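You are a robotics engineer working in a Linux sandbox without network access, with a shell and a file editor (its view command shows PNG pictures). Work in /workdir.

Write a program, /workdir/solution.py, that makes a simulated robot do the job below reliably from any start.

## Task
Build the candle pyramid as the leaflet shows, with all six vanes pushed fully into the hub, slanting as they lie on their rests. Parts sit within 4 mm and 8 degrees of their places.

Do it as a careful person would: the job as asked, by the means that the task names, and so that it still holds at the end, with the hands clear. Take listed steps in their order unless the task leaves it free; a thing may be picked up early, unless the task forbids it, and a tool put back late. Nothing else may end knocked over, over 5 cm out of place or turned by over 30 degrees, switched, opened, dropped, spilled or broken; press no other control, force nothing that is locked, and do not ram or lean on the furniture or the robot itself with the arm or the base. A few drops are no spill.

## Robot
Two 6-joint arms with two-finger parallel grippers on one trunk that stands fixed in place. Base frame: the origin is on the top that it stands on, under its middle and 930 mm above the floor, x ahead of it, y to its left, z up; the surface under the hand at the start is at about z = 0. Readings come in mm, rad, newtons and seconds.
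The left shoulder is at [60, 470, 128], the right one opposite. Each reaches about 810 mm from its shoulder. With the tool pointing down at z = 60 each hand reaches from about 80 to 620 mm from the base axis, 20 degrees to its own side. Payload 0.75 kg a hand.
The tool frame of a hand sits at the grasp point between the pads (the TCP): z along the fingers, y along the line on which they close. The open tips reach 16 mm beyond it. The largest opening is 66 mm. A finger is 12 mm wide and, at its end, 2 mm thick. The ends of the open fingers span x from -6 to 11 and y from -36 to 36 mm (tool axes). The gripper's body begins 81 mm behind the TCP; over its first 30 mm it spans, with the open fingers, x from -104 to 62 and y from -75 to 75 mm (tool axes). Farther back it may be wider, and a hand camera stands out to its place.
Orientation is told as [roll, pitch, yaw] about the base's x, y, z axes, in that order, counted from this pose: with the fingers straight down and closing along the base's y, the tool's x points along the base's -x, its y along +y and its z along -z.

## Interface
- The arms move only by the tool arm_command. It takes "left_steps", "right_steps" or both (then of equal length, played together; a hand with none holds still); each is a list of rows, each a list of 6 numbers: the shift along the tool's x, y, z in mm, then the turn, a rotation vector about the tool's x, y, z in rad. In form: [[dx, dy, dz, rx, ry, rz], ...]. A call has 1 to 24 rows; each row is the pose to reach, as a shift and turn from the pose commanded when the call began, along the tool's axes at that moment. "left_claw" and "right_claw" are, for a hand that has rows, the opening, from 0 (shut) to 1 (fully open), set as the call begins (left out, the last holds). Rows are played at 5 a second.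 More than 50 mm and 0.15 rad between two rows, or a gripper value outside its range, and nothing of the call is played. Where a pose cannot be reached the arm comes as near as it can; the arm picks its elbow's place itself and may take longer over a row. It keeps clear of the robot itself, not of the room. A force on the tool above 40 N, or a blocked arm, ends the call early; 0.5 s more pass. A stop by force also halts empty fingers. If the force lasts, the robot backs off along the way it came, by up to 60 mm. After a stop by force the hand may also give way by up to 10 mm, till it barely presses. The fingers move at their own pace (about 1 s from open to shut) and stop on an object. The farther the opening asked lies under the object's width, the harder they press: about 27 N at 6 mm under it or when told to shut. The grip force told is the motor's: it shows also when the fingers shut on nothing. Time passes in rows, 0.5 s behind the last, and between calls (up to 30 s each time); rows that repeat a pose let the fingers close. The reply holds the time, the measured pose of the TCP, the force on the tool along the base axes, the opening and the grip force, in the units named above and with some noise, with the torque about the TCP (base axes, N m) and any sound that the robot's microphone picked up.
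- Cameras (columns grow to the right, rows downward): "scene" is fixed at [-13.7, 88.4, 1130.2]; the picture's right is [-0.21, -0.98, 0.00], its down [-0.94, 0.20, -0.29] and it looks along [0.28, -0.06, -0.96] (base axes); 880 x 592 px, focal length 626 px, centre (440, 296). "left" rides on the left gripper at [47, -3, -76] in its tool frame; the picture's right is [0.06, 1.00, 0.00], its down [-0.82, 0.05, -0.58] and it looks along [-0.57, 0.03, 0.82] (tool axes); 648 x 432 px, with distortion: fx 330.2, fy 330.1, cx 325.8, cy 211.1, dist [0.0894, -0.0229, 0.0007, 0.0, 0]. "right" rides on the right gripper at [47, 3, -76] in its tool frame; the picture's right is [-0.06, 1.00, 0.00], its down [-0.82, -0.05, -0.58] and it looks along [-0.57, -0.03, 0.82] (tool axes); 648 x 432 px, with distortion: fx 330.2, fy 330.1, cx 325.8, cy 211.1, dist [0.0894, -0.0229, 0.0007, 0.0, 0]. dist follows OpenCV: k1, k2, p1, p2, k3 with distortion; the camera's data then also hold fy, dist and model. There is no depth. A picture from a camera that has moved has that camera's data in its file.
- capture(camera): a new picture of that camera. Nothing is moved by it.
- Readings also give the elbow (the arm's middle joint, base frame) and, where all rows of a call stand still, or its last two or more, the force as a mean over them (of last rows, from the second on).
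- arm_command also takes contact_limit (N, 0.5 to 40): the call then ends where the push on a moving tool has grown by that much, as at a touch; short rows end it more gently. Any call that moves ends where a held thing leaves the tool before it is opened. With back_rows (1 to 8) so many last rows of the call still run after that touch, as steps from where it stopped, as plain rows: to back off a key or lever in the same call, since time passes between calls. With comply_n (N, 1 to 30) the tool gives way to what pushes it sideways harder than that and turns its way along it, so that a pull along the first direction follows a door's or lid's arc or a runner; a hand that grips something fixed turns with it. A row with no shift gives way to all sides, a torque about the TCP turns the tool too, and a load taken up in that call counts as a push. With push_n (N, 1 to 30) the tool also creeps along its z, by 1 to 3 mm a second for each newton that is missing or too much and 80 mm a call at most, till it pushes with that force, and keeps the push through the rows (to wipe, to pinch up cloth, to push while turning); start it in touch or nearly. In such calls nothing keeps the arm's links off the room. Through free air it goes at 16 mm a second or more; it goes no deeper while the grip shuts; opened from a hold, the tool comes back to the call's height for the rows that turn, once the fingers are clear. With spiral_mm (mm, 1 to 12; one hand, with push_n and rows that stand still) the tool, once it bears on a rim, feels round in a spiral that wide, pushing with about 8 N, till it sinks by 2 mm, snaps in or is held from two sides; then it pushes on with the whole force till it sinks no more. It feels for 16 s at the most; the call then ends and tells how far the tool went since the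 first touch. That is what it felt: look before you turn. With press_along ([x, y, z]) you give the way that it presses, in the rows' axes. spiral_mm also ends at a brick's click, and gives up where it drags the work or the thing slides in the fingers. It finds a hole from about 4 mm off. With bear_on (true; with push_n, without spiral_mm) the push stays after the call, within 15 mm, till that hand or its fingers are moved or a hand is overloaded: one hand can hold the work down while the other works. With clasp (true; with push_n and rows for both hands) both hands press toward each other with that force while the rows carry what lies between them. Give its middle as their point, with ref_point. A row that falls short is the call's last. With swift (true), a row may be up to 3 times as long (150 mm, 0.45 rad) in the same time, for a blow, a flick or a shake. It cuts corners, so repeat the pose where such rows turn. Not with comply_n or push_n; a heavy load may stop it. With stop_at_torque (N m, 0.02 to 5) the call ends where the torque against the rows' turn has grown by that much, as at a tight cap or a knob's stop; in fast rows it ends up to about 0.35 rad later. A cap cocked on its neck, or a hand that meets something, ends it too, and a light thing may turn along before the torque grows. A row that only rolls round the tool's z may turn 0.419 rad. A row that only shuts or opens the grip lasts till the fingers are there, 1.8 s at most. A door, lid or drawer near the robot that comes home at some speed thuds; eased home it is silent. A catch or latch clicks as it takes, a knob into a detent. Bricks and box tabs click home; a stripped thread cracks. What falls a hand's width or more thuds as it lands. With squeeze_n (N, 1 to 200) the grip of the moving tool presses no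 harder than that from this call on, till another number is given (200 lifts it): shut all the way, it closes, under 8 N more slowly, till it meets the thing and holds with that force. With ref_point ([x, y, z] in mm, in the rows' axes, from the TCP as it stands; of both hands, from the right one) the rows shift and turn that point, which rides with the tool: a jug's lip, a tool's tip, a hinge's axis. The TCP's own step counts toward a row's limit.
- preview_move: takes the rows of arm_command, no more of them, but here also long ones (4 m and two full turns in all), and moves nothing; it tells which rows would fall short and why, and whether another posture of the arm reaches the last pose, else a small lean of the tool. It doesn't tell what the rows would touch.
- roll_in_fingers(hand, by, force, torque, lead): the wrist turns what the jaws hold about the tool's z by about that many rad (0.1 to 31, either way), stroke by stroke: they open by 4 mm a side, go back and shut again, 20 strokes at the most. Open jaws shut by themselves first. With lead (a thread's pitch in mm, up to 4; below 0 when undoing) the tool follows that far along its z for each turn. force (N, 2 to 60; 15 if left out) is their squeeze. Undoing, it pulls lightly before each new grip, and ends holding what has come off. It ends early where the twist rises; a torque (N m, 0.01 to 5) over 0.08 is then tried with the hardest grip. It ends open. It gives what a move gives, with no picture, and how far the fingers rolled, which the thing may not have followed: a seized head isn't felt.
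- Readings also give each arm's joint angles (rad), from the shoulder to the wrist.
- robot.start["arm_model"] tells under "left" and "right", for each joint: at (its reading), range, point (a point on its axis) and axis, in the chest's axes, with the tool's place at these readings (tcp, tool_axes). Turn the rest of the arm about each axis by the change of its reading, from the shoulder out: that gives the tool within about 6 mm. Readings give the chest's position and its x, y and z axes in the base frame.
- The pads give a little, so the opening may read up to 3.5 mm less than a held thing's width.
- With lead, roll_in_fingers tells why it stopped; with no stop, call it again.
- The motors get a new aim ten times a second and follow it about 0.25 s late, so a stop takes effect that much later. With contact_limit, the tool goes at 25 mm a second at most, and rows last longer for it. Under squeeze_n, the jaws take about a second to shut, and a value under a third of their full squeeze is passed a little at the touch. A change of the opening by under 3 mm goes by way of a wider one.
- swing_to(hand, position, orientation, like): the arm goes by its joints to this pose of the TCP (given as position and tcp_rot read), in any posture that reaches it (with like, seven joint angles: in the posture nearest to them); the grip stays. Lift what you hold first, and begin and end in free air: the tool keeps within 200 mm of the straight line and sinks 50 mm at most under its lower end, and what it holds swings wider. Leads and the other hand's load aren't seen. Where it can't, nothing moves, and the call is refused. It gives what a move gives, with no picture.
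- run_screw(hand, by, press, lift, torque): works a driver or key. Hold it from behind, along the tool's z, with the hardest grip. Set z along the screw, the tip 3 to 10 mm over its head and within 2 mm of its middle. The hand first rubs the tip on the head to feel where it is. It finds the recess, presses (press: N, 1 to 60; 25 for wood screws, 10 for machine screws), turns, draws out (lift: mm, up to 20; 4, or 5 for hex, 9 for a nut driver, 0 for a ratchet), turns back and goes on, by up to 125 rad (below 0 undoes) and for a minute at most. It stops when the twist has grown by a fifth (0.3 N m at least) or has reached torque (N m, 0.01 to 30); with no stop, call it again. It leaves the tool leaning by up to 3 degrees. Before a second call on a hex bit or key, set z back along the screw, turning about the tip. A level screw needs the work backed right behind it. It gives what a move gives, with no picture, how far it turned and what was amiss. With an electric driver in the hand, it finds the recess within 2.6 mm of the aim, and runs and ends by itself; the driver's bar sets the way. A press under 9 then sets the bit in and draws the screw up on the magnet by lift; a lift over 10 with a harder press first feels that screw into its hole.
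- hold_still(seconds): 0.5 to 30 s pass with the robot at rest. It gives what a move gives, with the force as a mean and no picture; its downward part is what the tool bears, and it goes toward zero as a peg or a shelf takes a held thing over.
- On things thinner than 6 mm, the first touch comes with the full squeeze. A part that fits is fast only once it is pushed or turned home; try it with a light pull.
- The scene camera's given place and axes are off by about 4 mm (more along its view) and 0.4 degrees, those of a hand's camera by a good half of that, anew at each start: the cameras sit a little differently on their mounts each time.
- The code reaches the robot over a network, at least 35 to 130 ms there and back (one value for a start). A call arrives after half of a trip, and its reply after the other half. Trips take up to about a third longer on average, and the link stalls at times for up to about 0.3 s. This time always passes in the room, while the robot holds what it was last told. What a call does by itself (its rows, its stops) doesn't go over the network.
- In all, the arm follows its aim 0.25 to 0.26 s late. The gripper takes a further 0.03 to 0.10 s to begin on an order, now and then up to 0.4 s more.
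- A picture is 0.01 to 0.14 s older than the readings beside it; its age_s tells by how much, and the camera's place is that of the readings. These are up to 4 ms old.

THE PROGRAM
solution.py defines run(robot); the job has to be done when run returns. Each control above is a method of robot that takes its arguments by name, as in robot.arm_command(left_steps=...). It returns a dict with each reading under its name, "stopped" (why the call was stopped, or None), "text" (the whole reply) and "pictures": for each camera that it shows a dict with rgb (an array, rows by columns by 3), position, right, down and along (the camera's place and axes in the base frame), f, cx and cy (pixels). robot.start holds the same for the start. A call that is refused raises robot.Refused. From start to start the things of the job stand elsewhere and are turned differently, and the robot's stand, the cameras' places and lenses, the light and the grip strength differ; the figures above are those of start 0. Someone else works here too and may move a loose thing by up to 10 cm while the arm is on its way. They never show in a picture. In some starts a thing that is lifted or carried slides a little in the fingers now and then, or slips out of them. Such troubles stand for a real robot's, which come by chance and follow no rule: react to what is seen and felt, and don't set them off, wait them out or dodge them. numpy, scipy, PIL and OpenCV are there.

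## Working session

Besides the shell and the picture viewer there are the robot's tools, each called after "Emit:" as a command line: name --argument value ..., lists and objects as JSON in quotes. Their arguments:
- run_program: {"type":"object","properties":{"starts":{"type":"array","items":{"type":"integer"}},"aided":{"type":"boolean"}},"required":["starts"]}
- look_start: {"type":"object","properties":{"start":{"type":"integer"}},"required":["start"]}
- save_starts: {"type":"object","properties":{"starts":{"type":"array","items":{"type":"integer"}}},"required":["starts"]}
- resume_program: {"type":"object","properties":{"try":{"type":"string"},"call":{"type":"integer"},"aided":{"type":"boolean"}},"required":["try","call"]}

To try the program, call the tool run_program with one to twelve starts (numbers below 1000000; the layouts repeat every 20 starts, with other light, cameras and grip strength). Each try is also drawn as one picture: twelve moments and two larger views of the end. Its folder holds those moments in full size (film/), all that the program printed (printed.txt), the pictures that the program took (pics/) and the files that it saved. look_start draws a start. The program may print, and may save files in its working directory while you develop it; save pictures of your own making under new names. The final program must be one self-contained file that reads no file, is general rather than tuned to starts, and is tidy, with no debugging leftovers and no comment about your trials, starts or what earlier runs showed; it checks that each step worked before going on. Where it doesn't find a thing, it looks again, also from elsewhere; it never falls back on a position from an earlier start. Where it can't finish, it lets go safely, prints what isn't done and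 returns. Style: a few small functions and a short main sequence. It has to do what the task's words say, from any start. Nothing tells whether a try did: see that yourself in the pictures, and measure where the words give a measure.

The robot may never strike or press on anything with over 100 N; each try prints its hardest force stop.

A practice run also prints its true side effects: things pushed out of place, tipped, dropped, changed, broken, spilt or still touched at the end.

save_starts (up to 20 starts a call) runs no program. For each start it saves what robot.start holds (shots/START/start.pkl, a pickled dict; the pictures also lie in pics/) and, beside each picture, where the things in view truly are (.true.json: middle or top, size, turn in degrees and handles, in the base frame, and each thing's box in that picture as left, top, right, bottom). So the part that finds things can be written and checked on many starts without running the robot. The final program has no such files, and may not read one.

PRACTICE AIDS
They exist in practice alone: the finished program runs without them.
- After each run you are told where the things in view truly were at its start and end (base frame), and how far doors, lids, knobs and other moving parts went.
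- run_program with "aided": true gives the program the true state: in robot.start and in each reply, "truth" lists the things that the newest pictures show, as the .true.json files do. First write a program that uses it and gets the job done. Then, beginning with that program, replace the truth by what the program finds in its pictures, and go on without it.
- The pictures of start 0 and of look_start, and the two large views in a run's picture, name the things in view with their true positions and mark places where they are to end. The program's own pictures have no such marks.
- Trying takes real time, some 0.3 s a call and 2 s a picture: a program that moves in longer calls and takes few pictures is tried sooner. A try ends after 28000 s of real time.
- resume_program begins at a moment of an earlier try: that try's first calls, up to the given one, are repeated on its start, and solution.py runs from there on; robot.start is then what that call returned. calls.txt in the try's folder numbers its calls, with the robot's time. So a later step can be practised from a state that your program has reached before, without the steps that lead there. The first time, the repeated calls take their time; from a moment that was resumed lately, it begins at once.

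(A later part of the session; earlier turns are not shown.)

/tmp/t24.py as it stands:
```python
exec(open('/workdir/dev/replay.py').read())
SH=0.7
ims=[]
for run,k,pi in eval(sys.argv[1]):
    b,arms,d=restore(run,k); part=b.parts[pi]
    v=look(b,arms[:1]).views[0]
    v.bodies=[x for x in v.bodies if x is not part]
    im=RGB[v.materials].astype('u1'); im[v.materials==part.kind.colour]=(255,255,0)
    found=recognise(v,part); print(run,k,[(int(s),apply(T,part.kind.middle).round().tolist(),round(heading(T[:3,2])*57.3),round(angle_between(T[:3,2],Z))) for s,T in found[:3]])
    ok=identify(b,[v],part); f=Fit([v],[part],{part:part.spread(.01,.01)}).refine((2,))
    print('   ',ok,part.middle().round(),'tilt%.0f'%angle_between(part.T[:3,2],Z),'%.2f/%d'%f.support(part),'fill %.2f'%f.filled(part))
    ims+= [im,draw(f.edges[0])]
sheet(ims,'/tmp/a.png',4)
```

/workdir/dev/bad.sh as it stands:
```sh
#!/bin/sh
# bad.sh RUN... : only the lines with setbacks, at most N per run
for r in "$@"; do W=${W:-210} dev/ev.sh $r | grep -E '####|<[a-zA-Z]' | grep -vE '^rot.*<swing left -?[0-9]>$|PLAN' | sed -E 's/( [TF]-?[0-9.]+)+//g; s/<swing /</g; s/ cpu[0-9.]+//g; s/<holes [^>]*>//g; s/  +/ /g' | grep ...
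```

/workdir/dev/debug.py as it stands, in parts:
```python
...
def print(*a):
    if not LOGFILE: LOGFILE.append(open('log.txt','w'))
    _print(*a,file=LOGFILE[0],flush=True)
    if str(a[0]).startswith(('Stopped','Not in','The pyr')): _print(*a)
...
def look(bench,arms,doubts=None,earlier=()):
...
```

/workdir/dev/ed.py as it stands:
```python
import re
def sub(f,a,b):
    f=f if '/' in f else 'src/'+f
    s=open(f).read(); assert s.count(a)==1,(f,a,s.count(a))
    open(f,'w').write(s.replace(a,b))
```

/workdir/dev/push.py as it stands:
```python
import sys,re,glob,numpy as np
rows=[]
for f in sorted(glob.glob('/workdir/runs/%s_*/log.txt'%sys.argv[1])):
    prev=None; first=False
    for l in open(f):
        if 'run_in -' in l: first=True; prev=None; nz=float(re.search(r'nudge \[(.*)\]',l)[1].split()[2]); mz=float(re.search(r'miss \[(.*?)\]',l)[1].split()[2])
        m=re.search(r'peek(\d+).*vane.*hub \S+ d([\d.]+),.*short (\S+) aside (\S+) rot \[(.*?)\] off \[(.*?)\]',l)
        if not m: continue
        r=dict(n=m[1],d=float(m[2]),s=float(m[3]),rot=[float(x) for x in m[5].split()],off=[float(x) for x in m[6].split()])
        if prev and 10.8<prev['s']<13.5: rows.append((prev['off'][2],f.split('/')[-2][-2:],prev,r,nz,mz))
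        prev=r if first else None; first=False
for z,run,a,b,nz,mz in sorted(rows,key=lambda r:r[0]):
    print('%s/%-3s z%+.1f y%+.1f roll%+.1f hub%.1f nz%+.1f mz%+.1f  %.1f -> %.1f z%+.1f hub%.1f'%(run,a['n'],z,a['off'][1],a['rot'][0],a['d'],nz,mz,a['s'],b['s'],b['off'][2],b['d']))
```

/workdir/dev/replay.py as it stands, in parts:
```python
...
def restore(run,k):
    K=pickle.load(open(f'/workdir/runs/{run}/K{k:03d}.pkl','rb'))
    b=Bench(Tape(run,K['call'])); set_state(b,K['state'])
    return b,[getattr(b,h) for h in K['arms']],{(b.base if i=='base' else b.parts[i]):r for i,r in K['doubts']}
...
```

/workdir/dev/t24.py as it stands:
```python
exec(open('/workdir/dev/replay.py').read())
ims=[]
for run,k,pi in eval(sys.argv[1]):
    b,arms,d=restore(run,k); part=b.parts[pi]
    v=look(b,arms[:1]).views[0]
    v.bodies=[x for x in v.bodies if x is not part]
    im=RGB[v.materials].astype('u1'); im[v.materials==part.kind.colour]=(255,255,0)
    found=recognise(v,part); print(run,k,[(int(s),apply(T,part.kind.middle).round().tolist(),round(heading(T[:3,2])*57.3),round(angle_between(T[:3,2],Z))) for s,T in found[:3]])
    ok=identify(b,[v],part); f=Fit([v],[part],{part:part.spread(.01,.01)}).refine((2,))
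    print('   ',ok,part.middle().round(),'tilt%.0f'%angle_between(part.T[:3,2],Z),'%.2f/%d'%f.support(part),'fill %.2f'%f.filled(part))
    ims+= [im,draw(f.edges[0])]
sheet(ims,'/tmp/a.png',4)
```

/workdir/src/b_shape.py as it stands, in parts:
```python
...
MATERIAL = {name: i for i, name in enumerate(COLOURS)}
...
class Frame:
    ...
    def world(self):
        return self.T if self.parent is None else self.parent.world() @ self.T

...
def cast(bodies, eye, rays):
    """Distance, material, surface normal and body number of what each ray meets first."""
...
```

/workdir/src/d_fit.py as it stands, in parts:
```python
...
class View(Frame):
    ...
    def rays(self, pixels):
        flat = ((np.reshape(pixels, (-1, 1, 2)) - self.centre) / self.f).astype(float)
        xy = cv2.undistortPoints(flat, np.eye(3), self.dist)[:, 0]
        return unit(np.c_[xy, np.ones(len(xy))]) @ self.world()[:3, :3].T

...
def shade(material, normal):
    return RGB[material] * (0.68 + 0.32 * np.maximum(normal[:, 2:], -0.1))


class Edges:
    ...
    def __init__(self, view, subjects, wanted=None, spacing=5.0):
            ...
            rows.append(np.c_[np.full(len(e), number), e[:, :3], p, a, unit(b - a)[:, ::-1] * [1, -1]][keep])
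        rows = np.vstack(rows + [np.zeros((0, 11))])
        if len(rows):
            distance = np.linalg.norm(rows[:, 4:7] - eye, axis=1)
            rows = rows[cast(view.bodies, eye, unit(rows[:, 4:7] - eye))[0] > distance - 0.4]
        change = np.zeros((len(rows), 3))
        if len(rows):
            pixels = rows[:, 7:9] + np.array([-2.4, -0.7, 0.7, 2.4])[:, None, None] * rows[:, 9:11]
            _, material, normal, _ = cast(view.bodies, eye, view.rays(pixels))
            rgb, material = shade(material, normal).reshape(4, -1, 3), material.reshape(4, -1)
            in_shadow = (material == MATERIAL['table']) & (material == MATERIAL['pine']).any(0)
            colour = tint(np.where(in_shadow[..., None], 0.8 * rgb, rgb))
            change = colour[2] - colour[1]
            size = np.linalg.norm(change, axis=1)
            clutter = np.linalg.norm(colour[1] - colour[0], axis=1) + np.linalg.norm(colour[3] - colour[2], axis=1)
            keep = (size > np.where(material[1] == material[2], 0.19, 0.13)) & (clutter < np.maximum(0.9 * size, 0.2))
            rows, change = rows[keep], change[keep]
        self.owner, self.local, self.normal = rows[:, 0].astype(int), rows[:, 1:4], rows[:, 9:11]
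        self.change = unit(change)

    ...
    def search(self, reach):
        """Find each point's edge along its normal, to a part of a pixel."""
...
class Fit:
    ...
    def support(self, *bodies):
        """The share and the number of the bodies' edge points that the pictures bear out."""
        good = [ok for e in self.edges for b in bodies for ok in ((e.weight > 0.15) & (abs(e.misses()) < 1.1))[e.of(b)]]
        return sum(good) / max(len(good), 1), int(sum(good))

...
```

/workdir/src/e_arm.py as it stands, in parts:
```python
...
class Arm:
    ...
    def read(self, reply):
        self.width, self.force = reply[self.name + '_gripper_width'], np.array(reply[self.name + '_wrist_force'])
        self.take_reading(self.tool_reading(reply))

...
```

Emit:
run_program --starts '[140,141,142,143,144,145,146,147,148,149,150,151]'

```text
start 140: the program ran to its end; ended at 910 s after 633 calls; force stops 0; side effects: none; picture: runs/026_start140/film.png
truly, at the start (base frame, mm): green turntable middle [169.0, 142.0, 77.0], turned 110.0 degrees; carol singer middle [496.0, -117.0, 42.0], turned -167.0 degrees; carol singer middle [321.0, -465.0, 30.0], turned -101.0 degrees; carol singer middle [495.0, -404.0, 42.0], turned -89.0 degrees; turned pillar middle [270.0, 285.0, 81.0], turned -90.0 degrees; turned pillar middle [330.0, 285.0, 81.0], turned -90.0 degrees; turned pillar middle [390.0, 285.0, 81.0], turned -90.0 degrees; turned pillar middle [450.0, 285.0, 81.0], turned -90.0 degrees; roof cross middle [472.0, 155.0, 18.0], turned -45.0 degrees; vane hub middle [476.0, -463.0, 20.0], turned -11.0 degrees; pyramid vane middle [259.0, -245.0, 30.0], turned -91.0 degrees; pyramid vane middle [259.0, -377.0, 30.0], turned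 -91.0 degrees; pyramid vane middle [329.0, -245.0, 30.0], turned -91.0 degrees; pyramid vane middle [329.0, -377.0, 30.0], turned -91.0 degrees; pyramid vane middle [399.0, -245.0, 30.0], turned -91.0 degrees; pyramid vane middle [399.0, -377.0, 30.0], turned -91.0 degrees
truly, at the end (base frame, mm): green turntable middle [360.0, -60.0, 103.0], turned -137.0 degrees; carol singer middle [396.0, -71.0, 69.0], turned -139.0 degrees; carol singer middle [351.0, -23.0, 69.0], turned 3.0 degrees; carol singer middle [333.0, -86.0, 69.0], turned 3.0 degrees; turned pillar middle [420.0, 0.0, 87.0], turned 165.0 degrees; turned pillar middle [300.0, -120.0, 87.0], turned 165.0 degrees; turned pillar middle [300.0, 0.0, 87.0], turned -165.0 degrees; roof cross middle [360.0, -60.0, 148.0], turned -135.0 degrees; vane hub middle [360.0, -60.0, 186.0], turned 173.0 degrees; pyramid vane middle [400.0, -10.0, 175.0], turned 51.0 degrees; pyramid vane middle [322.0, -110.0, 176.0], turned -127.0 degrees; pyramid vane middle [423.0, -68.0, 175.0], turned -8.0 degrees; pyramid vane middle [297.0, -50.0, 176.0], turned 171.0 degrees; pyramid vane middle [385.0, -118.0, 175.0], turned -67.0 degrees; pyramid vane middle [337.0, -1.0, 175.0], turned 111.0 degrees; spare bar lamp middle [178.0, 667.0, 11.0], turned -172.0 degrees
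The pyramid is built.

start 141: the program ran to its end; ended at 878 s after 647 calls; force stops 0; side effects: none; picture: runs/026_start141/film.png
truly, at the start (base frame, mm): green turntable middle [132.0, 232.0, 84.0], turned 13.0 degrees; carol singer middle [404.0, -155.0, 42.0], turned -1.0 degrees; carol singer middle [398.0, -212.0, 42.0], turned 38.0 degrees; carol singer middle [399.0, -354.0, 42.0], turned -170.0 degrees; turned pillar middle [220.0, 335.0, 81.0], turned -90.0 degrees; turned pillar middle [280.0, 335.0, 81.0], turned -90.0 degrees; turned pillar middle [340.0, 335.0, 81.0], turned -90.0 degrees; turned pillar middle [400.0, 335.0, 81.0], turned -90.0 degrees; roof cross middle [422.0, 205.0, 18.0], turned -45.0 degrees; vane hub middle [443.0, -413.0, 20.0], turned 38.0 degrees; pyramid vane middle [209.0, -195.0, 30.0], turned -91.0 degrees; pyramid vane middle [209.0, -327.0, 30.0], turned -91.0 degrees; pyramid vane middle [279.0, -195.0, 30.0], turned -91.0 degrees; pyramid vane middle [279.0, -327.0, 30.0], turned -91.0 degrees; pyramid vane middle [349.0, -195.0, 30.0], turned -91.0 degrees; pyramid vane middle [349.0, -327.0, 30.0], turned -91.0 degrees
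truly, at the end (base frame, mm): green turntable middle [311.0, -10.0, 103.0], turned 111.0 degrees; carol singer middle [297.0, 26.0, 69.0], turned 35.0 degrees; carol singer middle [287.0, -39.0, 69.0], turned 89.0 degrees; carol singer middle [348.0, -16.0, 69.0], turned 165.0 degrees; turned pillar middle [370.0, -70.0, 87.0], turned -15.0 degrees; turned pillar middle [370.0, 50.0, 87.0], turned -75.0 degrees; turned pillar middle [250.0, -70.0, 87.0], turned 165.0 degrees; turned pillar middle [251.0, 50.0, 87.0], turned 163.0 degrees; roof cross middle [311.0, -10.0, 148.0], turned -135.0 degrees; vane hub middle [311.0, -9.0, 186.0], turned 173.0 degrees; pyramid vane middle [350.0, 41.0, 175.0], turned 52.0 degrees; pyramid vane middle [273.0, -60.0, 176.0], turned -127.0 degrees; pyramid vane middle [374.0, -17.0, 175.0], turned -7.0 degrees; pyramid vane middle [248.0, 0.0, 175.0], turned 171.0 degrees; pyramid vane middle [336.0, -68.0, 175.0], turned -66.0 degrees; pyramid vane middle [287.0, 50.0, 175.0], turned 112.0 degrees
The pyramid is built.

start 142: the program ran to its end; ended at 970 s after 641 calls; force stops 0; side effects: none; picture: runs/026_start142/film.png
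truly, at the start (base frame, mm): green turntable middle [119.0, 195.0, 79.0], turned 88.0 degrees; carol singer middle [447.0, -384.0, 10.0], turned -170.0 degrees; carol singer middle [163.0, -229.0, 42.0], turned 7.0 degrees; carol singer middle [407.0, -155.0, 42.0], turned 147.0 degrees; turned pillar middle [220.0, 385.0, 81.0], turned -90.0 degrees; turned pillar middle [280.0, 385.0, 81.0], turned -90.0 degrees; turned pillar middle [340.0, 385.0, 81.0], turned -90.0 degrees; turned pillar middle [400.0, 385.0, 81.0], turned -90.0 degrees; roof cross middle [422.0, 255.0, 18.0], turned -45.0 degrees; vane hub middle [125.0, -308.0, 20.0], turned -45.0 degrees; pyramid vane middle [209.0, -145.0, 30.0], turned -91.0 degrees; pyramid vane middle [209.0, -277.0, 30.0], turned -91.0 degrees; pyramid vane middle [279.0, -145.0, 30.0], turned -91.0 degrees; pyramid vane middle [279.0, -277.0, 30.0], turned -91.0 degrees; pyramid vane middle [349.0, -145.0, 30.0], turned -91.0 degrees; pyramid vane middle [349.0, -277.0, 30.0], turned -91.0 degrees
truly, at the end (base frame, mm): green turntable middle [311.0, 40.0, 103.0], turned 125.0 degrees; carol singer middle [295.0, 5.0, 69.0], turned -38.0 degrees; carol singer middle [289.0, 71.0, 69.0], turned -150.0 degrees; turned pillar middle [370.0, -20.0, 87.0], turned 0.0 degrees; turned pillar middle [370.0, 100.0, 87.0], turned -90.0 degrees; turned pillar middle [250.0, -20.0, 87.0], turned 165.0 degrees; turned pillar middle [250.0, 100.0, 87.0], turned 165.0 degrees; roof cross middle [311.0, 40.0, 148.0], turned -45.0 degrees; vane hub middle [311.0, 40.0, 186.0], turned 113.0 degrees; pyramid vane middle [350.0, 90.0, 175.0], turned 52.0 degrees; pyramid vane middle [273.0, -11.0, 176.0], turned -126.0 degrees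; pyramid vane middle [375.0, 32.0, 175.0], turned -7.0 degrees; pyramid vane middle [248.0, 49.0, 176.0], turned 172.0 degrees; pyramid vane middle [337.0, -18.0, 175.0], turned -66.0 degrees; pyramid vane middle [287.0, 99.0, 175.0], turned 112.0 degrees; long cardboard box middle [340.0, -680.0, 100.0], turned -178.0 degrees
The pyramid is built.

start 143: the program ran to its end; ended at 1039 s after 736 calls; force stops 0; side effects: none; picture: runs/026_start143/film.png
truly, at the start (base frame, mm): green turntable middle [115.0, 219.0, 79.0], turned 13.0 degrees; carol singer middle [146.0, 86.0, 30.0], turned 136.0 degrees; carol singer middle [386.0, -128.0, 22.0], turned 86.0 degrees; carol singer middle [444.0, -58.0, 42.0], turned 84.0 degrees; turned pillar middle [220.0, 385.0, 81.0], turned -90.0 degrees; turned pillar middle [280.0, 385.0, 81.0], turned -90.0 degrees; turned pillar middle [340.0, 385.0, 81.0], turned -90.0 degrees; turned pillar middle [400.0, 385.0, 81.0], turned -90.0 degrees; roof cross middle [422.0, 255.0, 18.0], turned -45.0 degrees; vane hub middle [447.0, -366.0, 20.0], turned 15.0 degrees; pyramid vane middle [209.0, -145.0, 30.0], turned -91.0 degrees; pyramid vane middle [209.0, -277.0, 30.0], turned -91.0 degrees; pyramid vane middle [279.0, -145.0, 30.0], turned -91.0 degrees; pyramid vane middle [279.0, -277.0, 30.0], turned -91.0 degrees; pyramid vane middle [349.0, -145.0, 30.0], turned -90.0 degrees; pyramid vane middle [349.0, -277.0, 30.0], turned -91.0 degrees
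truly, at the end (base frame, mm): green turntable middle [310.0, 41.0, 103.0], turned 106.0 degrees; carol singer middle [300.0, 77.0, 69.0], turned 167.0 degrees; carol singer middle [284.0, 14.0, 69.0], turned -14.0 degrees; carol singer middle [347.0, 32.0, 69.0], turned 87.0 degrees; turned pillar middle [370.0, -19.0, 87.0], turned 105.0 degrees; turned pillar middle [370.0, 101.0, 87.0], turned -90.0 degrees; turned pillar middle [250.0, -19.0, 87.0], turned 164.0 degrees; turned pillar middle [250.0, 101.0, 87.0], turned 165.0 degrees; roof cross middle [310.0, 41.0, 148.0], turned -45.0 degrees; vane hub middle [310.0, 41.0, 186.0], turned -180.0 degrees; pyramid vane middle [343.0, 96.0, 175.0], turned 59.0 degrees; pyramid vane middle [278.0, -13.0, 176.0], turned -121.0 degrees; pyramid vane middle [374.0, 41.0, 175.0], turned 0.0 degrees; pyramid vane middle [247.0, 43.0, 175.0], turned 178.0 degrees; pyramid vane middle [343.0, -13.0, 175.0], turned -59.0 degrees; pyramid vane middle [280.0, 97.0, 175.0], turned 118.0 degrees
The pyramid is built.

start 144: the program ran to its end; ended at 887 s after 649 calls; force stops 0; side effects: none; picture: runs/026_start144/film.png
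truly, at the start (base frame, mm): green turntable middle [144.0, 244.0, 84.0], turned 168.0 degrees; carol singer middle [132.0, -100.0, 30.0], turned 87.0 degrees; carol singer middle [310.0, -385.0, 30.0], turned -52.0 degrees; carol singer middle [444.0, -58.0, 42.0], turned -96.0 degrees; turned pillar middle [220.0, 385.0, 81.0], turned -90.0 degrees; turned pillar middle [280.0, 385.0, 81.0], turned -90.0 degrees; turned pillar middle [340.0, 385.0, 81.0], turned -90.0 degrees; turned pillar middle [400.0, 385.0, 81.0], turned -90.0 degrees; roof cross middle [422.0, 255.0, 18.0], turned -45.0 degrees; vane hub middle [442.0, -345.0, 29.0], turned 123.0 degrees; pyramid vane middle [209.0, -145.0, 30.0], turned -91.0 degrees; pyramid vane middle [209.0, -277.0, 30.0], turned -91.0 degrees; pyramid vane middle [279.0, -145.0, 30.0], turned -91.0 degrees; pyramid vane middle [279.0, -277.0, 30.0], turned -91.0 degrees; pyramid vane middle [349.0, -145.0, 30.0], turned -91.0 degrees; pyramid vane middle [349.0, -277.0, 30.0], turned -91.0 degrees
truly, at the end (base frame, mm): green turntable middle [311.0, 40.0, 103.0], turned -123.0 degrees; carol singer middle [293.0, 74.0, 69.0], turned 101.0 degrees; carol singer middle [290.0, 8.0, 69.0], turned -84.0 degrees; turned pillar middle [371.0, -20.0, 87.0], turned 0.0 degrees; turned pillar middle [371.0, 100.0, 87.0], turned -165.0 degrees; turned pillar middle [251.0, -20.0, 87.0], turned 165.0 degrees; turned pillar middle [251.0, 100.0, 87.0], turned 165.0 degrees; roof cross middle [311.0, 40.0, 148.0], turned -135.0 degrees; vane hub middle [311.0, 40.0, 186.0], turned -74.0 degrees; pyramid vane middle [356.0, 85.0, 174.0], turned 44.0 degrees; pyramid vane middle [267.0, -5.0, 176.0], turned -135.0 degrees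; pyramid vane middle [373.0, 24.0, 174.0], turned -15.0 degrees; pyramid vane middle [250.0, 57.0, 176.0], turned 164.0 degrees; pyramid vane middle [330.0, -21.0, 175.0], turned -72.0 degrees; pyramid vane middle [295.0, 102.0, 175.0], turned 104.0 degrees; long cardboard box middle [340.0, -680.0, 100.0], turned -178.0 degrees
The pyramid is built.

start 145: the program ran to its end; ended at 869 s after 618 calls; force stops 0; side effects: none; picture: runs/026_start145/film.png
truly, at the start (base frame, mm): green turntable middle [111.0, 144.0, 77.0], turned 3.0 degrees; carol singer middle [337.0, -364.0, 30.0], turned -115.0 degrees; carol singer middle [401.0, -191.0, 42.0], turned 87.0 degrees; carol singer middle [445.0, -292.0, 42.0], turned 88.0 degrees; turned pillar middle [280.0, 385.0, 81.0], turned -90.0 degrees; turned pillar middle [340.0, 385.0, 81.0], turned -90.0 degrees; turned pillar middle [400.0, 385.0, 81.0], turned -90.0 degrees; roof cross middle [422.0, 255.0, 18.0], turned -45.0 degrees; vane hub middle [431.0, -375.0, 20.0], turned 75.0 degrees; pyramid vane middle [209.0, -145.0, 30.0], turned -91.0 degrees; pyramid vane middle [209.0, -277.0, 30.0], turned -91.0 degrees; pyramid vane middle [279.0, -145.0, 30.0], turned -91.0 degrees; pyramid vane middle [279.0, -277.0, 30.0], turned -91.0 degrees; pyramid vane middle [349.0, -145.0, 30.0], turned -91.0 degrees; pyramid vane middle [349.0, -277.0, 30.0], turned -91.0 degrees; pyramid base middle [310.0, 40.0, 27.0], turned -90.0 degrees
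truly, at the end (base frame, mm): green turntable middle [311.0, 40.0, 103.0], turned 114.0 degrees; carol singer middle [295.0, 75.0, 69.0], turned 141.0 degrees; carol singer middle [288.0, 9.0, 69.0], turned 157.0 degrees; turned pillar middle [370.0, -20.0, 87.0], turned -15.0 degrees; turned pillar middle [371.0, 100.0, 87.0], turned -89.0 degrees; turned pillar middle [250.0, -20.0, 87.0], turned 165.0 degrees; turned pillar middle [250.0, 100.0, 87.0], turned 180.0 degrees; roof cross middle [310.0, 40.0, 148.0], turned -45.0 degrees; vane hub middle [311.0, 40.0, 186.0], turned -119.0 degrees; pyramid vane middle [343.0, 95.0, 175.0], turned 59.0 degrees; pyramid vane middle [280.0, -15.0, 176.0], turned -119.0 degrees; pyramid vane middle [374.0, 41.0, 175.0], turned 1.0 degrees; pyramid vane middle [247.0, 41.0, 176.0], turned 179.0 degrees; pyramid vane middle [344.0, -14.0, 175.0], turned -59.0 degrees; pyramid vane middle [279.0, 95.0, 175.0], turned 119.0 degrees; long cardboard box middle [340.0, -680.0, 100.0], turned -178.0 degrees
The pyramid is built.

start 146: the program ran to its end; ended at 930 s after 658 calls; force stops 0; side effects: none; picture: runs/026_start146/film.png
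truly, at the start (base frame, mm): green turntable middle [146.0, 93.0, 77.0], turned 134.0 degrees; carol singer middle [501.0, 28.0, 42.0], turned 123.0 degrees; carol singer middle [457.0, -153.0, 42.0], turned 80.0 degrees; carol singer middle [229.0, -78.0, 42.0], turned -88.0 degrees; turned pillar middle [270.0, 335.0, 81.0], turned -90.0 degrees; turned pillar middle [330.0, 335.0, 81.0], turned -90.0 degrees; turned pillar middle [390.0, 335.0, 81.0], turned -90.0 degrees; turned pillar middle [450.0, 335.0, 81.0], turned -90.0 degrees; roof cross middle [472.0, 205.0, 18.0], turned -45.0 degrees; vane hub middle [468.0, -361.0, 32.0], turned 30.0 degrees; pyramid vane middle [259.0, -195.0, 30.0], turned -91.0 degrees; pyramid vane middle [259.0, -327.0, 30.0], turned -91.0 degrees; pyramid vane middle [329.0, -195.0, 30.0], turned -91.0 degrees; pyramid vane middle [329.0, -327.0, 30.0], turned -91.0 degrees; pyramid vane middle [399.0, -195.0, 30.0], turned -91.0 degrees; pyramid vane middle [399.0, -327.0, 30.0], turned -91.0 degrees
truly, at the end (base frame, mm): green turntable middle [361.0, -10.0, 103.0], turned -132.0 degrees; carol singer middle [349.0, 26.0, 69.0], turned 77.0 degrees; carol singer middle [398.0, -18.0, 69.0], turned 50.0 degrees; carol singer middle [335.0, -38.0, 69.0], turned -68.0 degrees; turned pillar middle [421.0, -71.0, 87.0], turned -15.0 degrees; turned pillar middle [420.0, 50.0, 87.0], turned -60.0 degrees; turned pillar middle [300.0, -70.0, 87.0], turned 165.0 degrees; turned pillar middle [300.0, 50.0, 87.0], turned -165.0 degrees; roof cross middle [361.0, -10.0, 148.0], turned -45.0 degrees; vane hub middle [360.0, -10.0, 186.0], turned 109.0 degrees; pyramid vane middle [422.0, -23.0, 175.0], turned -12.0 degrees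; pyramid vane middle [298.0, 3.0, 175.0], turned 168.0 degrees; pyramid vane middle [381.0, -71.0, 175.0], turned -71.0 degrees; pyramid vane middle [340.0, 50.0, 175.0], turned 108.0 degrees; pyramid vane middle [319.0, -59.0, 175.0], turned -130.0 degrees; pyramid vane middle [402.0, 37.0, 175.0], turned 48.0 degrees
The pyramid is built.

start 147: the program ran to its end; ended at 1083 s after 692 calls; force stops 0; side effects: none; picture: runs/026_start147/film.png
truly, at the start (base frame, mm): green turntable middle [290.0, 145.0, 94.0], turned -90.0 degrees; carol singer middle [454.0, -225.0, 42.0], turned 60.0 degrees; carol singer middle [546.0, -248.0, 22.0], turned -90.0 degrees; carol singer middle [465.0, -291.0, 42.0], turned -139.0 degrees; turned pillar middle [270.0, 285.0, 81.0], turned -90.0 degrees; turned pillar middle [330.0, 285.0, 81.0], turned -90.0 degrees; turned pillar middle [390.0, 285.0, 81.0], turned -90.0 degrees; turned pillar middle [450.0, 285.0, 81.0], turned -90.0 degrees; roof cross middle [472.0, 155.0, 18.0], turned -45.0 degrees; vane hub middle [493.0, -476.0, 20.0], turned -100.0 degrees; pyramid vane middle [259.0, -245.0, 30.0], turned -91.0 degrees; pyramid vane middle [259.0, -377.0, 30.0], turned -91.0 degrees; pyramid vane middle [329.0, -245.0, 30.0], turned -91.0 degrees; pyramid vane middle [329.0, -377.0, 30.0], turned -91.0 degrees; pyramid vane middle [399.0, -245.0, 30.0], turned -91.0 degrees; pyramid vane middle [399.0, -377.0, 30.0], turned -91.0 degrees
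truly, at the end (base frame, mm): green turntable middle [361.0, -60.0, 103.0], turned -132.0 degrees; carol singer middle [349.0, -24.0, 69.0], turned 92.0 degrees; carol singer middle [335.0, -88.0, 69.0], turned -126.0 degrees; turned pillar middle [420.0, 0.0, 87.0], turned 165.0 degrees; turned pillar middle [300.0, -120.0, 87.0], turned 165.0 degrees; turned pillar middle [300.0, 0.0, 87.0], turned -165.0 degrees; turned pillar middle [420.0, -120.0, 87.0], turned -60.0 degrees; roof cross middle [360.0, -59.0, 148.0], turned -135.0 degrees; vane hub middle [361.0, -60.0, 186.0], turned -73.0 degrees; pyramid vane middle [377.0, -122.0, 175.0], turned -75.0 degrees; pyramid vane middle [343.0, 2.0, 175.0], turned 106.0 degrees; pyramid vane middle [317.0, -106.0, 175.0], turned -133.0 degrees; pyramid vane middle [405.0, -14.0, 175.0], turned 45.0 degrees; pyramid vane middle [298.0, -44.0, 175.0], turned 165.0 degrees; pyramid vane middle [422.0, -76.0, 175.0], turned -15.0 degrees; long cardboard box middle [390.0, -780.0, 100.0], turned -178.0 degrees
The pyramid is built.

start 148: the program ran to its end; ended at 973 s after 653 calls; force stops 0; side effects: none; picture: runs/026_start148/film.png
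truly, at the start (base frame, mm): green turntable middle [136.0, 279.0, 77.0], turned 134.0 degrees; carol singer middle [414.0, -161.0, 42.0], turned 109.0 degrees; carol singer middle [115.0, -278.0, 10.0], turned 92.0 degrees; carol singer middle [383.0, -212.0, 22.0], turned 90.0 degrees; turned pillar middle [220.0, 385.0, 81.0], turned -90.0 degrees; turned pillar middle [280.0, 385.0, 81.0], turned -90.0 degrees; turned pillar middle [340.0, 385.0, 81.0], turned -90.0 degrees; turned pillar middle [400.0, 385.0, 81.0], turned -90.0 degrees; roof cross middle [422.0, 255.0, 18.0], turned -45.0 degrees; vane hub middle [454.0, -351.0, 27.0], turned -165.0 degrees; pyramid vane middle [209.0, -145.0, 30.0], turned -91.0 degrees; pyramid vane middle [209.0, -277.0, 30.0], turned -91.0 degrees; pyramid vane middle [279.0, -145.0, 30.0], turned -91.0 degrees; pyramid vane middle [279.0, -277.0, 30.0], turned -91.0 degrees; pyramid vane middle [349.0, -145.0, 30.0], turned -91.0 degrees; pyramid vane middle [349.0, -277.0, 30.0], turned -91.0 degrees
truly, at the end (base frame, mm): green turntable middle [310.0, 40.0, 103.0], turned -116.0 degrees; carol singer middle [294.0, 5.0, 69.0], turned -58.0 degrees; carol singer middle [348.0, 42.0, 69.0], turned 44.0 degrees; turned pillar middle [370.0, -20.0, 87.0], turned 0.0 degrees; turned pillar middle [370.0, 100.0, 87.0], turned -166.0 degrees; turned pillar middle [250.0, -20.0, 87.0], turned 165.0 degrees; turned pillar middle [250.0, 100.0, 87.0], turned 165.0 degrees; roof cross middle [311.0, 40.0, 148.0], turned -135.0 degrees; vane hub middle [310.0, 40.0, 186.0], turned -5.0 degrees; pyramid vane middle [348.0, 91.0, 175.0], turned 54.0 degrees; pyramid vane middle [274.0, -12.0, 176.0], turned -125.0 degrees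; pyramid vane middle [374.0, 34.0, 175.0], turned -6.0 degrees; pyramid vane middle [247.0, 47.0, 175.0], turned 173.0 degrees; pyramid vane middle [338.0, -17.0, 175.0], turned -64.0 degrees; pyramid vane middle [285.0, 98.0, 175.0], turned 113.0 degrees; long cardboard box middle [340.0, -680.0, 100.0], turned -178.0 degrees
The pyramid is built.

start 149: the program ran to its end; ended at 906 s after 630 calls; force stops 0; side effects: none; picture: runs/026_start149/film.png
truly, at the start (base frame, mm): green turntable middle [196.0, 208.0, 79.0], turned -111.0 degrees; carol singer middle [505.0, -24.0, 42.0], turned -140.0 degrees; carol singer middle [213.0, -272.0, 42.0], turned -26.0 degrees; carol singer middle [490.0, -260.0, 45.0], turned -90.0 degrees; turned pillar middle [270.0, 335.0, 81.0], turned -90.0 degrees; turned pillar middle [330.0, 335.0, 81.0], turned -90.0 degrees; turned pillar middle [390.0, 335.0, 81.0], turned -90.0 degrees; turned pillar middle [450.0, 335.0, 81.0], turned -90.0 degrees; roof cross middle [472.0, 205.0, 18.0], turned -45.0 degrees; vane hub middle [189.0, -356.0, 26.0], turned 59.0 degrees; pyramid vane middle [259.0, -195.0, 30.0], turned -91.0 degrees; pyramid vane middle [259.0, -327.0, 30.0], turned -91.0 degrees; pyramid vane middle [329.0, -195.0, 30.0], turned -91.0 degrees; pyramid vane middle [329.0, -327.0, 30.0], turned -91.0 degrees; pyramid vane middle [399.0, -195.0, 30.0], turned -91.0 degrees; pyramid vane middle [399.0, -327.0, 30.0], turned -91.0 degrees
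truly, at the end (base frame, mm): green turntable middle [360.0, -10.0, 103.0], turned -18.0 degrees; carol singer middle [352.0, 27.0, 69.0], turned 171.0 degrees; carol singer middle [396.0, -21.0, 69.0], turned -101.0 degrees; carol singer middle [332.0, -35.0, 69.0], turned -19.0 degrees; turned pillar middle [420.0, -70.0, 87.0], turned -30.0 degrees; turned pillar middle [420.0, 50.0, 87.0], turned -60.0 degrees; turned pillar middle [300.0, -70.0, 87.0], turned 165.0 degrees; turned pillar middle [300.0, 50.0, 87.0], turned -166.0 degrees; roof cross middle [360.0, -10.0, 148.0], turned -45.0 degrees; vane hub middle [360.0, -10.0, 186.0], turned -8.0 degrees; pyramid vane middle [400.0, 40.0, 175.0], turned 51.0 degrees; pyramid vane middle [321.0, -59.0, 176.0], turned -128.0 degrees; pyramid vane middle [423.0, -18.0, 175.0], turned -7.0 degrees; pyramid vane middle [297.0, 1.0, 175.0], turned 170.0 degrees; pyramid vane middle [386.0, -68.0, 175.0], turned -66.0 degrees; pyramid vane middle [338.0, 50.0, 175.0], turned 110.0 degrees
The pyramid is built.

start 150: the program ran to its end; ended at 1042 s after 688 calls; force stops 0; side effects: none; picture: runs/026_start150/film.png
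truly, at the start (base frame, mm): green turntable middle [204.0, 236.0, 84.0], turned -90.0 degrees; carol singer middle [160.0, -168.0, 30.0], turned -38.0 degrees; carol singer middle [492.0, -427.0, 10.0], turned 0.0 degrees; carol singer middle [164.0, -377.0, 10.0], turned 92.0 degrees; turned pillar middle [270.0, 335.0, 81.0], turned -90.0 degrees; turned pillar middle [330.0, 335.0, 81.0], turned -90.0 degrees; turned pillar middle [390.0, 335.0, 81.0], turned -90.0 degrees; turned pillar middle [450.0, 335.0, 81.0], turned -90.0 degrees; roof cross middle [472.0, 205.0, 18.0], turned -45.0 degrees; vane hub middle [490.0, -335.0, 32.0], turned -90.0 degrees; pyramid vane middle [259.0, -195.0, 30.0], turned -91.0 degrees; pyramid vane middle [259.0, -327.0, 30.0], turned -91.0 degrees; pyramid vane middle [329.0, -195.0, 30.0], turned -91.0 degrees; pyramid vane middle [329.0, -327.0, 30.0], turned -91.0 degrees; pyramid vane middle [399.0, -195.0, 30.0], turned -91.0 degrees; pyramid vane middle [399.0, -327.0, 30.0], turned -91.0 degrees
truly, at the end (base frame, mm): green turntable middle [360.0, -10.0, 103.0], turned -26.0 degrees; carol singer middle [358.0, 27.0, 69.0], turned 12.0 degrees; carol singer middle [329.0, -32.0, 69.0], turned 157.0 degrees; carol singer middle [394.0, -27.0, 69.0], turned -4.0 degrees; turned pillar middle [420.0, -71.0, 87.0], turned 135.0 degrees; turned pillar middle [420.0, 50.0, 87.0], turned -61.0 degrees; turned pillar middle [300.0, -71.0, 87.0], turned 165.0 degrees; turned pillar middle [300.0, 50.0, 87.0], turned -165.0 degrees; roof cross middle [360.0, -10.0, 148.0], turned -135.0 degrees; vane hub middle [360.0, -10.0, 186.0], turned 49.0 degrees; pyramid vane middle [403.0, 37.0, 175.0], turned 47.0 degrees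; pyramid vane middle [318.0, -57.0, 176.0], turned -133.0 degrees; pyramid vane middle [423.0, -23.0, 175.0], turned -12.0 degrees; pyramid vane middle [298.0, 4.0, 175.0], turned 167.0 degrees; pyramid vane middle [382.0, -70.0, 175.0], turned -70.0 degrees; pyramid vane middle [342.0, 51.0, 175.0], turned 107.0 degrees
The pyramid is built.

start 151: the program ran to its end; ended at 873 s after 618 calls; force stops 0; side effects: none; picture: runs/026_start151/film.png
truly, at the start (base frame, mm): green turntable middle [145.0, 249.0, 84.0], turned 124.0 degrees; carol singer middle [440.0, -90.0, 45.0], turned -90.0 degrees; carol singer middle [452.0, -43.0, 42.0], turned 15.0 degrees; turned pillar middle [220.0, 385.0, 81.0], turned -90.0 degrees; turned pillar middle [280.0, 385.0, 81.0], turned -90.0 degrees; turned pillar middle [340.0, 385.0, 81.0], turned -90.0 degrees; turned pillar middle [400.0, 385.0, 81.0], turned -90.0 degrees; roof cross middle [422.0, 255.0, 18.0], turned -45.0 degrees; vane hub middle [127.0, -323.0, 20.0], turned -170.0 degrees; pyramid vane middle [209.0, -145.0, 30.0], turned -91.0 degrees; pyramid vane middle [209.0, -277.0, 30.0], turned -91.0 degrees; pyramid vane middle [279.0, -145.0, 30.0], turned -91.0 degrees; pyramid vane middle [279.0, -277.0, 30.0], turned -91.0 degrees; pyramid vane middle [349.0, -145.0, 30.0], turned -91.0 degrees; pyramid vane middle [349.0, -277.0, 30.0], turned -91.0 degrees; pyramid base middle [310.0, 40.0, 27.0], turned -90.0 degrees
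truly, at the end (base frame, mm): green turntable middle [310.0, 40.0, 103.0], turned -120.0 degrees; carol singer middle [292.0, 72.0, 69.0], turned -46.0 degrees; carol singer middle [291.0, 7.0, 69.0], turned 178.0 degrees; carol singer middle [348.0, 39.0, 69.0], turned -31.0 degrees; turned pillar middle [370.0, -20.0, 87.0], turned 0.0 degrees; turned pillar middle [370.0, 100.0, 87.0], turned -90.0 degrees; turned pillar middle [250.0, -20.0, 87.0], turned 165.0 degrees; turned pillar middle [250.0, 100.0, 87.0], turned -180.0 degrees; roof cross middle [311.0, 40.0, 148.0], turned -45.0 degrees; vane hub middle [310.0, 40.0, 186.0], turned -4.0 degrees; pyramid vane middle [347.0, 92.0, 175.0], turned 55.0 degrees; pyramid vane middle [275.0, -12.0, 176.0], turned -124.0 degrees; pyramid vane middle [374.0, 35.0, 175.0], turned -4.0 degrees; pyramid vane middle [247.0, 46.0, 176.0], turned 174.0 degrees; pyramid vane middle [339.0, -18.0, 175.0], turned -63.0 degrees; pyramid vane middle [284.0, 98.0, 175.0], turned 114.0 degrees
The pyramid is built.
```

```bash
cd /workdir; R=$(cd runs; ls -d 026_*); N=8 W=230 dev/bad.sh $R; python3 dev/push.py 026 | tail -5
```

```text
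#### 026_start140
van15 c590 t858: raz90/lean20/dn g7.1 > 10.9 7.7 2.4 1.7 -0.0 <The pyramid is built.>
#### 026_start141
van15 c607 t828: raz90/lean15/dn g6.9 > 9.9 2.0 1.6 -0.1 <The pyramid is built.>
#### 026_start142
sin2 c64 t105: raz100/lean16/up <the singer is not as it was seen>
sin2 c72 t124: raz10/lean21/dn <staging 22> raz54/lean15/dn g18.5 raz84/lean46/up g18.8 > 3.0 0.5
van15 c605 t916: raz90/lean20/dn g6.8 > 9.6 1.3 -0.3 <The pyramid is built.>
#### 026_start143
sin2 c64 t104: raz93/lean20/dn g6.9 <cleared> raz-5/lean35/up g19.2 > 9.1 > 8.4 3.8 1.2 1.3 0.7
pil5 c228 t324: laz-150/lean35/dn <the pillar is not as it was seen>
van10 c437 t626: raz119/lean17/dn <staging 17> raz-174/lean15/up g7.0 raz86/lean22/dn g7.0 > 12.5 8.7 4.6 -0.3
van15 c694 t983: raz90/lean20/dn g6.7 > 13.9 > 11.7 8.1 0.7 <The pyramid is built.>
#### 026_start144
van15 c613 t838: raz90/lean15/dn g7.0 > 10.1 1.4 0.2 <The pyramid is built.>
#### 026_start145
van15 c579 t820: raz90/lean20/dn g8.2 > 10.9 8.4 1.3 0.1 <The pyramid is built.>
#### 026_start146
rot15 c639 t887: g0.0 <left 1> <The pyramid is built.>
#### 026_start147
sin2 c65 t109: lNONE <staging 20> raz-0/lean1/dn g18.6 raz119/lean45/up g18.7 > 6.5 0.7
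pre11 c673 t1051: g0.0 <The pyramid is built.>
#### 026_start148
sin2 c65 t104: raz0/lean30/dn <staging 19> raz0/lean15/dn g18.7 raz-120/lean31/up g18.4 > 5.6 0.1
van11 c423 t651: raz90/lean20/dn g6.5 > 13.9 <the vane was not seen in front of its hole>
van15 c617 t924: raz90/lean20/dn g6.6 > 10.3 2.4 0.1 <The pyramid is built.>
#### 026_start149
van15 c591 t851: raz90/lean20/dn g6.7 > 11.6 8.0 1.1 0.1 <The pyramid is built.>
#### 026_start150
sin3 c99 t164: raz-87/lean45/dn <staging 18> raz178/lean29/dn !110 ["right hand (row 2: the arm would meet the robot's body; short by 6.0 <the right arm was stopped: a pose was out of reach>
sin3 c116 t221: lNONE <staging 23> raz-176/lean17/up g18.9 raz151/lean41/up g18.6 > 3.6 0.6
pil5 c214 t396: laz-165/lean35/dn <the pillar is not as it was seen>
van15 c652 t990: raz90/lean20/dn g7.1 > 10.5 4.3 -0.2 <The pyramid is built.>
#### 026_start151
van15 c579 t821: raz90/lean20/dn g6.9 > 11.3 7.9 2.6 -0.1 <The pyramid is built.>
50/104 z+0.3 y-0.3 roll-0.8 hub0.6 nz+0.9 mz-0.3  12.4 -> 11.7 z+0.2 hub2.3
49/131 z+0.5 y-0.2 roll-0.3 hub0.5 nz+0.3 mz+0.3  11.1 -> 8.3 z+0.4 hub0.4
43/139 z+0.6 y-0.2 roll+0.9 hub0.1 nz+0.6 mz+1.2  11.0 -> 7.7 z+0.6 hub0.2
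43/159 z+0.7 y+0.3 roll+0.1 hub0.6 nz+0.6 mz+1.1  11.4 -> 7.6 z+1.1 hub0.4
45/138 z+1.0 y-0.2 roll-0.3 hub1.4 nz+0.7 mz+1.9  10.9 -> 8.4 z+0.2 hub0.1
```

```bash
cd /workdir; for s in 143 150; do grep -B1 -A4 -m1 'pillar is not as' runs/026_start$s/log.txt | cut -c1-190; done; echo; for b in 019 023 026; do echo $b; grep -h -A2 'grasp pillar left \[-90. 345' runs/${b}_*/log.txt | grep -o 'pillar [01]\.[0-9]*/[0-9]*' | cut -d' ' -f2 | tr '\n' ' '; echo; done; grep -B8 -A12 -m1 'vane was not seen' runs/026_start148/log.txt | cut -c1-230; ls runs/026_start140/film
```

```text
 look59 c230 t334 l 1.7mm 0.47d marks 0.92/271 base 0.93 | pillar 0.43/70 d2.2,0.1 [-91.3 343.6  13.9] tilt0.1 yaw0.0 cpu0.2
Setback: the pillar is not as it was seen
== state before pillar 5 call 230 t334
 look60 c232 t338 l 0.4mm 0.16d marks 0.93/596 base 0.88 cpu0.2
 identify pillar True [-90.3 344.9  14.7] tilt0.3 yaw0.0 cpu0.3
 judged pillar False short -6.3 aside 286.2 turned 0.3
 look52 c217 t418 l 1.3mm 0.19d marks 0.80/94 base 0.00 | pillar 0.44/65 d2.0,0.0 [-91.3 343.9  13.9] tilt0.0 yaw-0.0 cpu0.2
Setback: the pillar is not as it was seen
== state before pillar 5 call 217 t418
 look53 c219 t421 l 1.7mm 0.19d marks 0.99/623 base 1.00 cpu0.2
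 identify pillar True [-90.4 344.8  14.5] tilt0.2 yaw-0.0 cpu0.4
 judged pillar False short -6.5 aside 286.8 turned 0.2

019
0.55/126 0.87/162 0.74/141 0.77/145 0.81/154 0.53/123 0.79/151 0.76/134 0.58/100 0.58/95 0.80/146 
023
0.79/144 0.84/158 0.83/161 0.86/145 0.76/148 0.86/154 0.78/148 0.86/155 
026
0.65/88 0.47/74 0.71/133 0.43/70 0.64/124 0.50/80 0.61/99 0.61/82 0.66/124 0.73/113 0.44/65 0.68/134 
 look104 c434 t669 l 1.6mm 0.36d r 1.6mm 0.30d marks 0.84/589 base 0.94 | vane 0.64/191 d0.8,1.1 [-31.  -44.6 223.6] tilt5.1 yaw-122.2 | hub 0.78/147 d0.3,0.7 [  0.5   0.1 166. ] tilt2.6 yaw-63.0 cpu0.7
   run_in 12 miss [-0.4  0.9  1.2] nudge [ 0.2 -0.5 -0.6]
   run_in 4 miss [-0.9  0.5 -1. ] nudge [ 0.6 -0.7 -0.1]
 look105 c438 t676 l 1.3mm 0.14d r 0.7mm 0.18d marks 0.84/588 base 0.96 | vane 0.79/236 d0.1,0.1 [-14.6 -21.  185.2] tilt5.9 yaw-122.7 | hub 0.79/162 d0.3,0.6 [  0.2   0.3 166.2] tilt2.4 yaw-62.4 cpu0.7
   run_in -3.5 miss [ 0.4 -0.4 -0.1] nudge [ 0.6 -0.7 -0.1]
 peek106 c441 t680 | vane 0.77/238 d0.7,0.1 | hub 0.79/161 d3.5,1.1 => short 13.9 aside 2.0 rot [ 0.5  5.4 -1. ] off [13.9  1.6 -1.3] 
 look107 c444 t682 l 0.2mm 0.01d r 1.1mm 0.05d marks 0.78/572 base 0.88 | vane 0.81/239 d0.4,0.4 [-15.5 -25.3 180.1] tilt2.3 yaw-121.7 | hub 0.28/63 d1.2,1.8 [  1.2  -0.2 166.2] tilt2.7 yaw-60.3 cpu0.7
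 look108 c446 t682 l 0.2mm 0.03d r 0.7mm 0.06d marks 0.79/577 base 0.89 | vane 0.80/234 d0.1,0.1 [-15.1 -24.9 180.6] tilt2.2 yaw-121.6 | hub 0.28/64 d0.6,1.0 [  1.5  -0.3 166.6] tilt3.4 yaw-60.5 cpu0.8
Setback: the vane was not seen in front of its hole
== state before vane 11 call 446 t682
 look109 c450 t693 l 1.3mm 0.33d r 0.9mm 0.02d marks 0.83/594 base 0.91 | vane 0.72/170 d0.2,0.3 [-25.3 -42.9 222.7] tilt4.1 yaw-120.2 | hub 0.80/121 d1.3,3.7 [  0.3   0.1 166.2] tilt1.9 yaw-61.5 cpu0.7
   run_in 12 miss [-1.   0.4 -0.7] nudge [ 0.5 -0.2  0.3]
   run_in 4 miss [-0.  -0.7  0.6] nudge [0.5 0.1 0.1]
 look110 c454 t700 l 0.7mm 0.10d r 1.0mm 0.14d marks 0.86/637 base 0.93 | vane 0.72/177 d0.4,0.3 [-12.9 -23.5 186.6] tilt6.6 yaw-121.5 | hub 0.88/147 d0.4,0.6 [  0.    0.2 166.3] tilt2.2 yaw-62.0 cpu0.7
   run_in -3.5 miss [0.3 1.3 1.2] nudge [0.5 0.1 0.1]
 peek111 c457 t704 | vane 0.76/182 d1.0,0.2 | hub 0.88/161 d2.2,2.3 => short 10.8 aside 0.5 rot [ 0.6  5.8 -2.4] off [10.8  0.4  0.3] 
 peek112 c460 t706 | vane 0.70/129 d0.8,0.4 | hub 0.82/157 d0.3,1.1 => short 2.5 aside 0.1 rot [ 0.5 -0.7  0.1] off [ 2.5 -0.   0.1] 
 peek113 c463 t708 | vane 0.70/128 d1.1,0.2 | hub 0.85/139 d2.3,1.5 => short -0.1 aside 0.4 rot [ 1.8 -0.2 -0.4] off [-0.1  0.4  0. ] 
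 look114 c469 t713 l 0.3mm 0.02d r 0.9mm 0.05d marks 0.86/613 base 0.93 | hub 0.77/302 d0.3,5.1 [  0.2   0.2 166.2] tilt2.8 yaw-64.4 | vane 0.93/279 d0.6,1.0 [ -9.3   0.9 177.3] tilt5.2 yaw174.4 | vane 0.94/208 d0.3,2.3 [ -5.1  -6
 judged vane True short 0.8 aside 0.0 turned 2.8
 judged vane True short 0.1 aside 0.0 turned 2.3
00_0s.png
01_20s.png
02_57s.png
03_102s.png
04_142s.png
05_192s.png
06_286s.png
07_418s.png
08_548s.png
09_678s.png
10_795s.png
11_910s.png
```

```bash
cd /workdir; export OMP_NUM_THREADS=1; python3 - <<'E'
exec(open('dev/ed.py').read())
sub('d_fit.py',"""            _, material, normal, _ = cast(view.bodies, eye, view.rays(pixels))
            rgb, material = shade(material, normal).reshape(4, -1, 3), material.reshape(4, -1)
            in_shadow = (material == MATERIAL['table']) & (material == MATERIAL['pine']).any(0)
""","""            depth, material, normal, _ = cast(view.bodies, eye, view.rays(pixels))
            rgb, material, depth = shade(material, normal).reshape(4, -1, 3), material.reshape(4, -1), depth.reshape(4, -1)
            in_shadow = (material == MATERIAL['table']) & (material == MATERIAL['pine']).any(0) & (depth < depth.min(0) + 30)
""")
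E
sed -i '/^SH=/d' dev/t24.py; python3 dev/t24.py "[('023_start123',k,7) for k in (67,69,71,94,96,98,100,102)]" | grep -v start
cat > dev/t25.py <<'E'
"redo the logged looks that match a pattern; print old and new support"
exec(open('/workdir/dev/replay.py').read())
import re
for f in sorted(glob.glob('runs/%s_*/log.txt'%sys.argv[1])):
    run=f.split('/')[1]
    for l in open(f):
        m=re.match(r' look(\d+) .*?\| (%s) (\S+) d\S+ (\[.*?\])'%sys.argv[2],l)
        if m and re.search(sys.argv[3],l):
            b,arms,d=restore(run,int(m[1])); fit=look(b,arms,d); p=list(d)[0]
            print(run[-3:],m[1],m[3],'-> %.2f/%d'%fit.support(p),m[4],p.world()[:3,3].round(1))
E
python3 dev/t25.py 026 pillar '\[ ?-(9|8)\d\.\d* +34\d'
```

```text
    True [ 111. -497.   11.] tilt89 0.96/104 fill 1.00
    True [  10. -497.   10.] tilt90 0.83/83 fill 0.96
    True [   9. -496.   11.] tilt89 0.78/86 fill 0.97
    True [   9. -500.   10.] tilt90 0.99/114 fill 0.98
    True [  10. -499.   12.] tilt88 0.85/90 fill 0.98
    True [   9. -501.   10.] tilt90 0.97/105 fill 0.99
    True [  10. -502.   11.] tilt89 0.87/109 fill 0.74
    True [   9. -498.   11.] tilt89 0.97/109 fill 0.99
140 45 0.65/88 -> 0.55/125 [-90.2 345.   15.5] [-90.  345.2  15.5]
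141 47 0.47/74 -> 0.76/142 [-91.8 343.8  14.7] [-90.5 344.6  14.3]
142 51 0.71/133 -> 0.85/165 [-90.8 344.4  15.3] [-90.6 344.4  15.2]
143 59 0.43/70 -> 0.73/130 [-91.3 343.6  13.9] [-91.  343.8  13.7]
143 61 0.60/199 -> 0.42/102 [-90.1 345.2  15.3] [-89.9 344.6  15.6]
144 50 0.64/124 -> 0.79/150 [-91.3 344.2  14.9] [-91.4 344.2  15. ]
145 44 0.50/80 -> 0.78/140 [-91.7 343.5  14.6] [-91.3 343.8  14.2]
146 49 0.61/99 -> 0.86/163 [-92.  342.7  14.6] [-90.9 343.5  14.2]
147 47 0.61/82 -> 0.52/115 [-90.4 344.9  15.5] [-90.3 345.1  15.4]
148 50 0.66/124 -> 0.83/151 [-91.5 344.1  15. ] [-91.1 344.2  15. ]
149 43 0.73/113 -> 0.85/157 [-90.4 345.2  15.5] [-90.4 345.2  15.3]
150 52 0.44/65 -> 0.78/142 [-91.3 343.9  13.9] [-90.8 344.1  13.9]
150 54 0.75/223 -> 0.59/111 [-90.1 345.2  15.4] [-90.4 344.7  15.1]
151 45 0.68/134 -> 0.84/163 [-90.6 344.3  15.1] [-90.6 344.3  15. ]
```

```bash
cd /workdir; python3 - <<'E'
import cv2,numpy as np,glob,re
ims=[]
for s in (140,142,144,145,147,148):
    fs=sorted(glob.glob(f'/workdir/runs/026_start{s}/pics/*_left.png'),key=lambda f:int(f.split('/')[-1].split('_')[0]))
    im=cv2.imread(fs[-1]); im=cv2.resize(im,None,fx=.8,fy=.8,interpolation=cv2.INTER_AREA); cv2.putText(im,str(s),(5,25),0,.8,(0,255,255),2); ims.append(im)
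cv2.imwrite('/tmp/b.png',np.vstack([np.hstack(ims[:3]),np.hstack(ims[3:])]))
E
```

```text
(no output)
```

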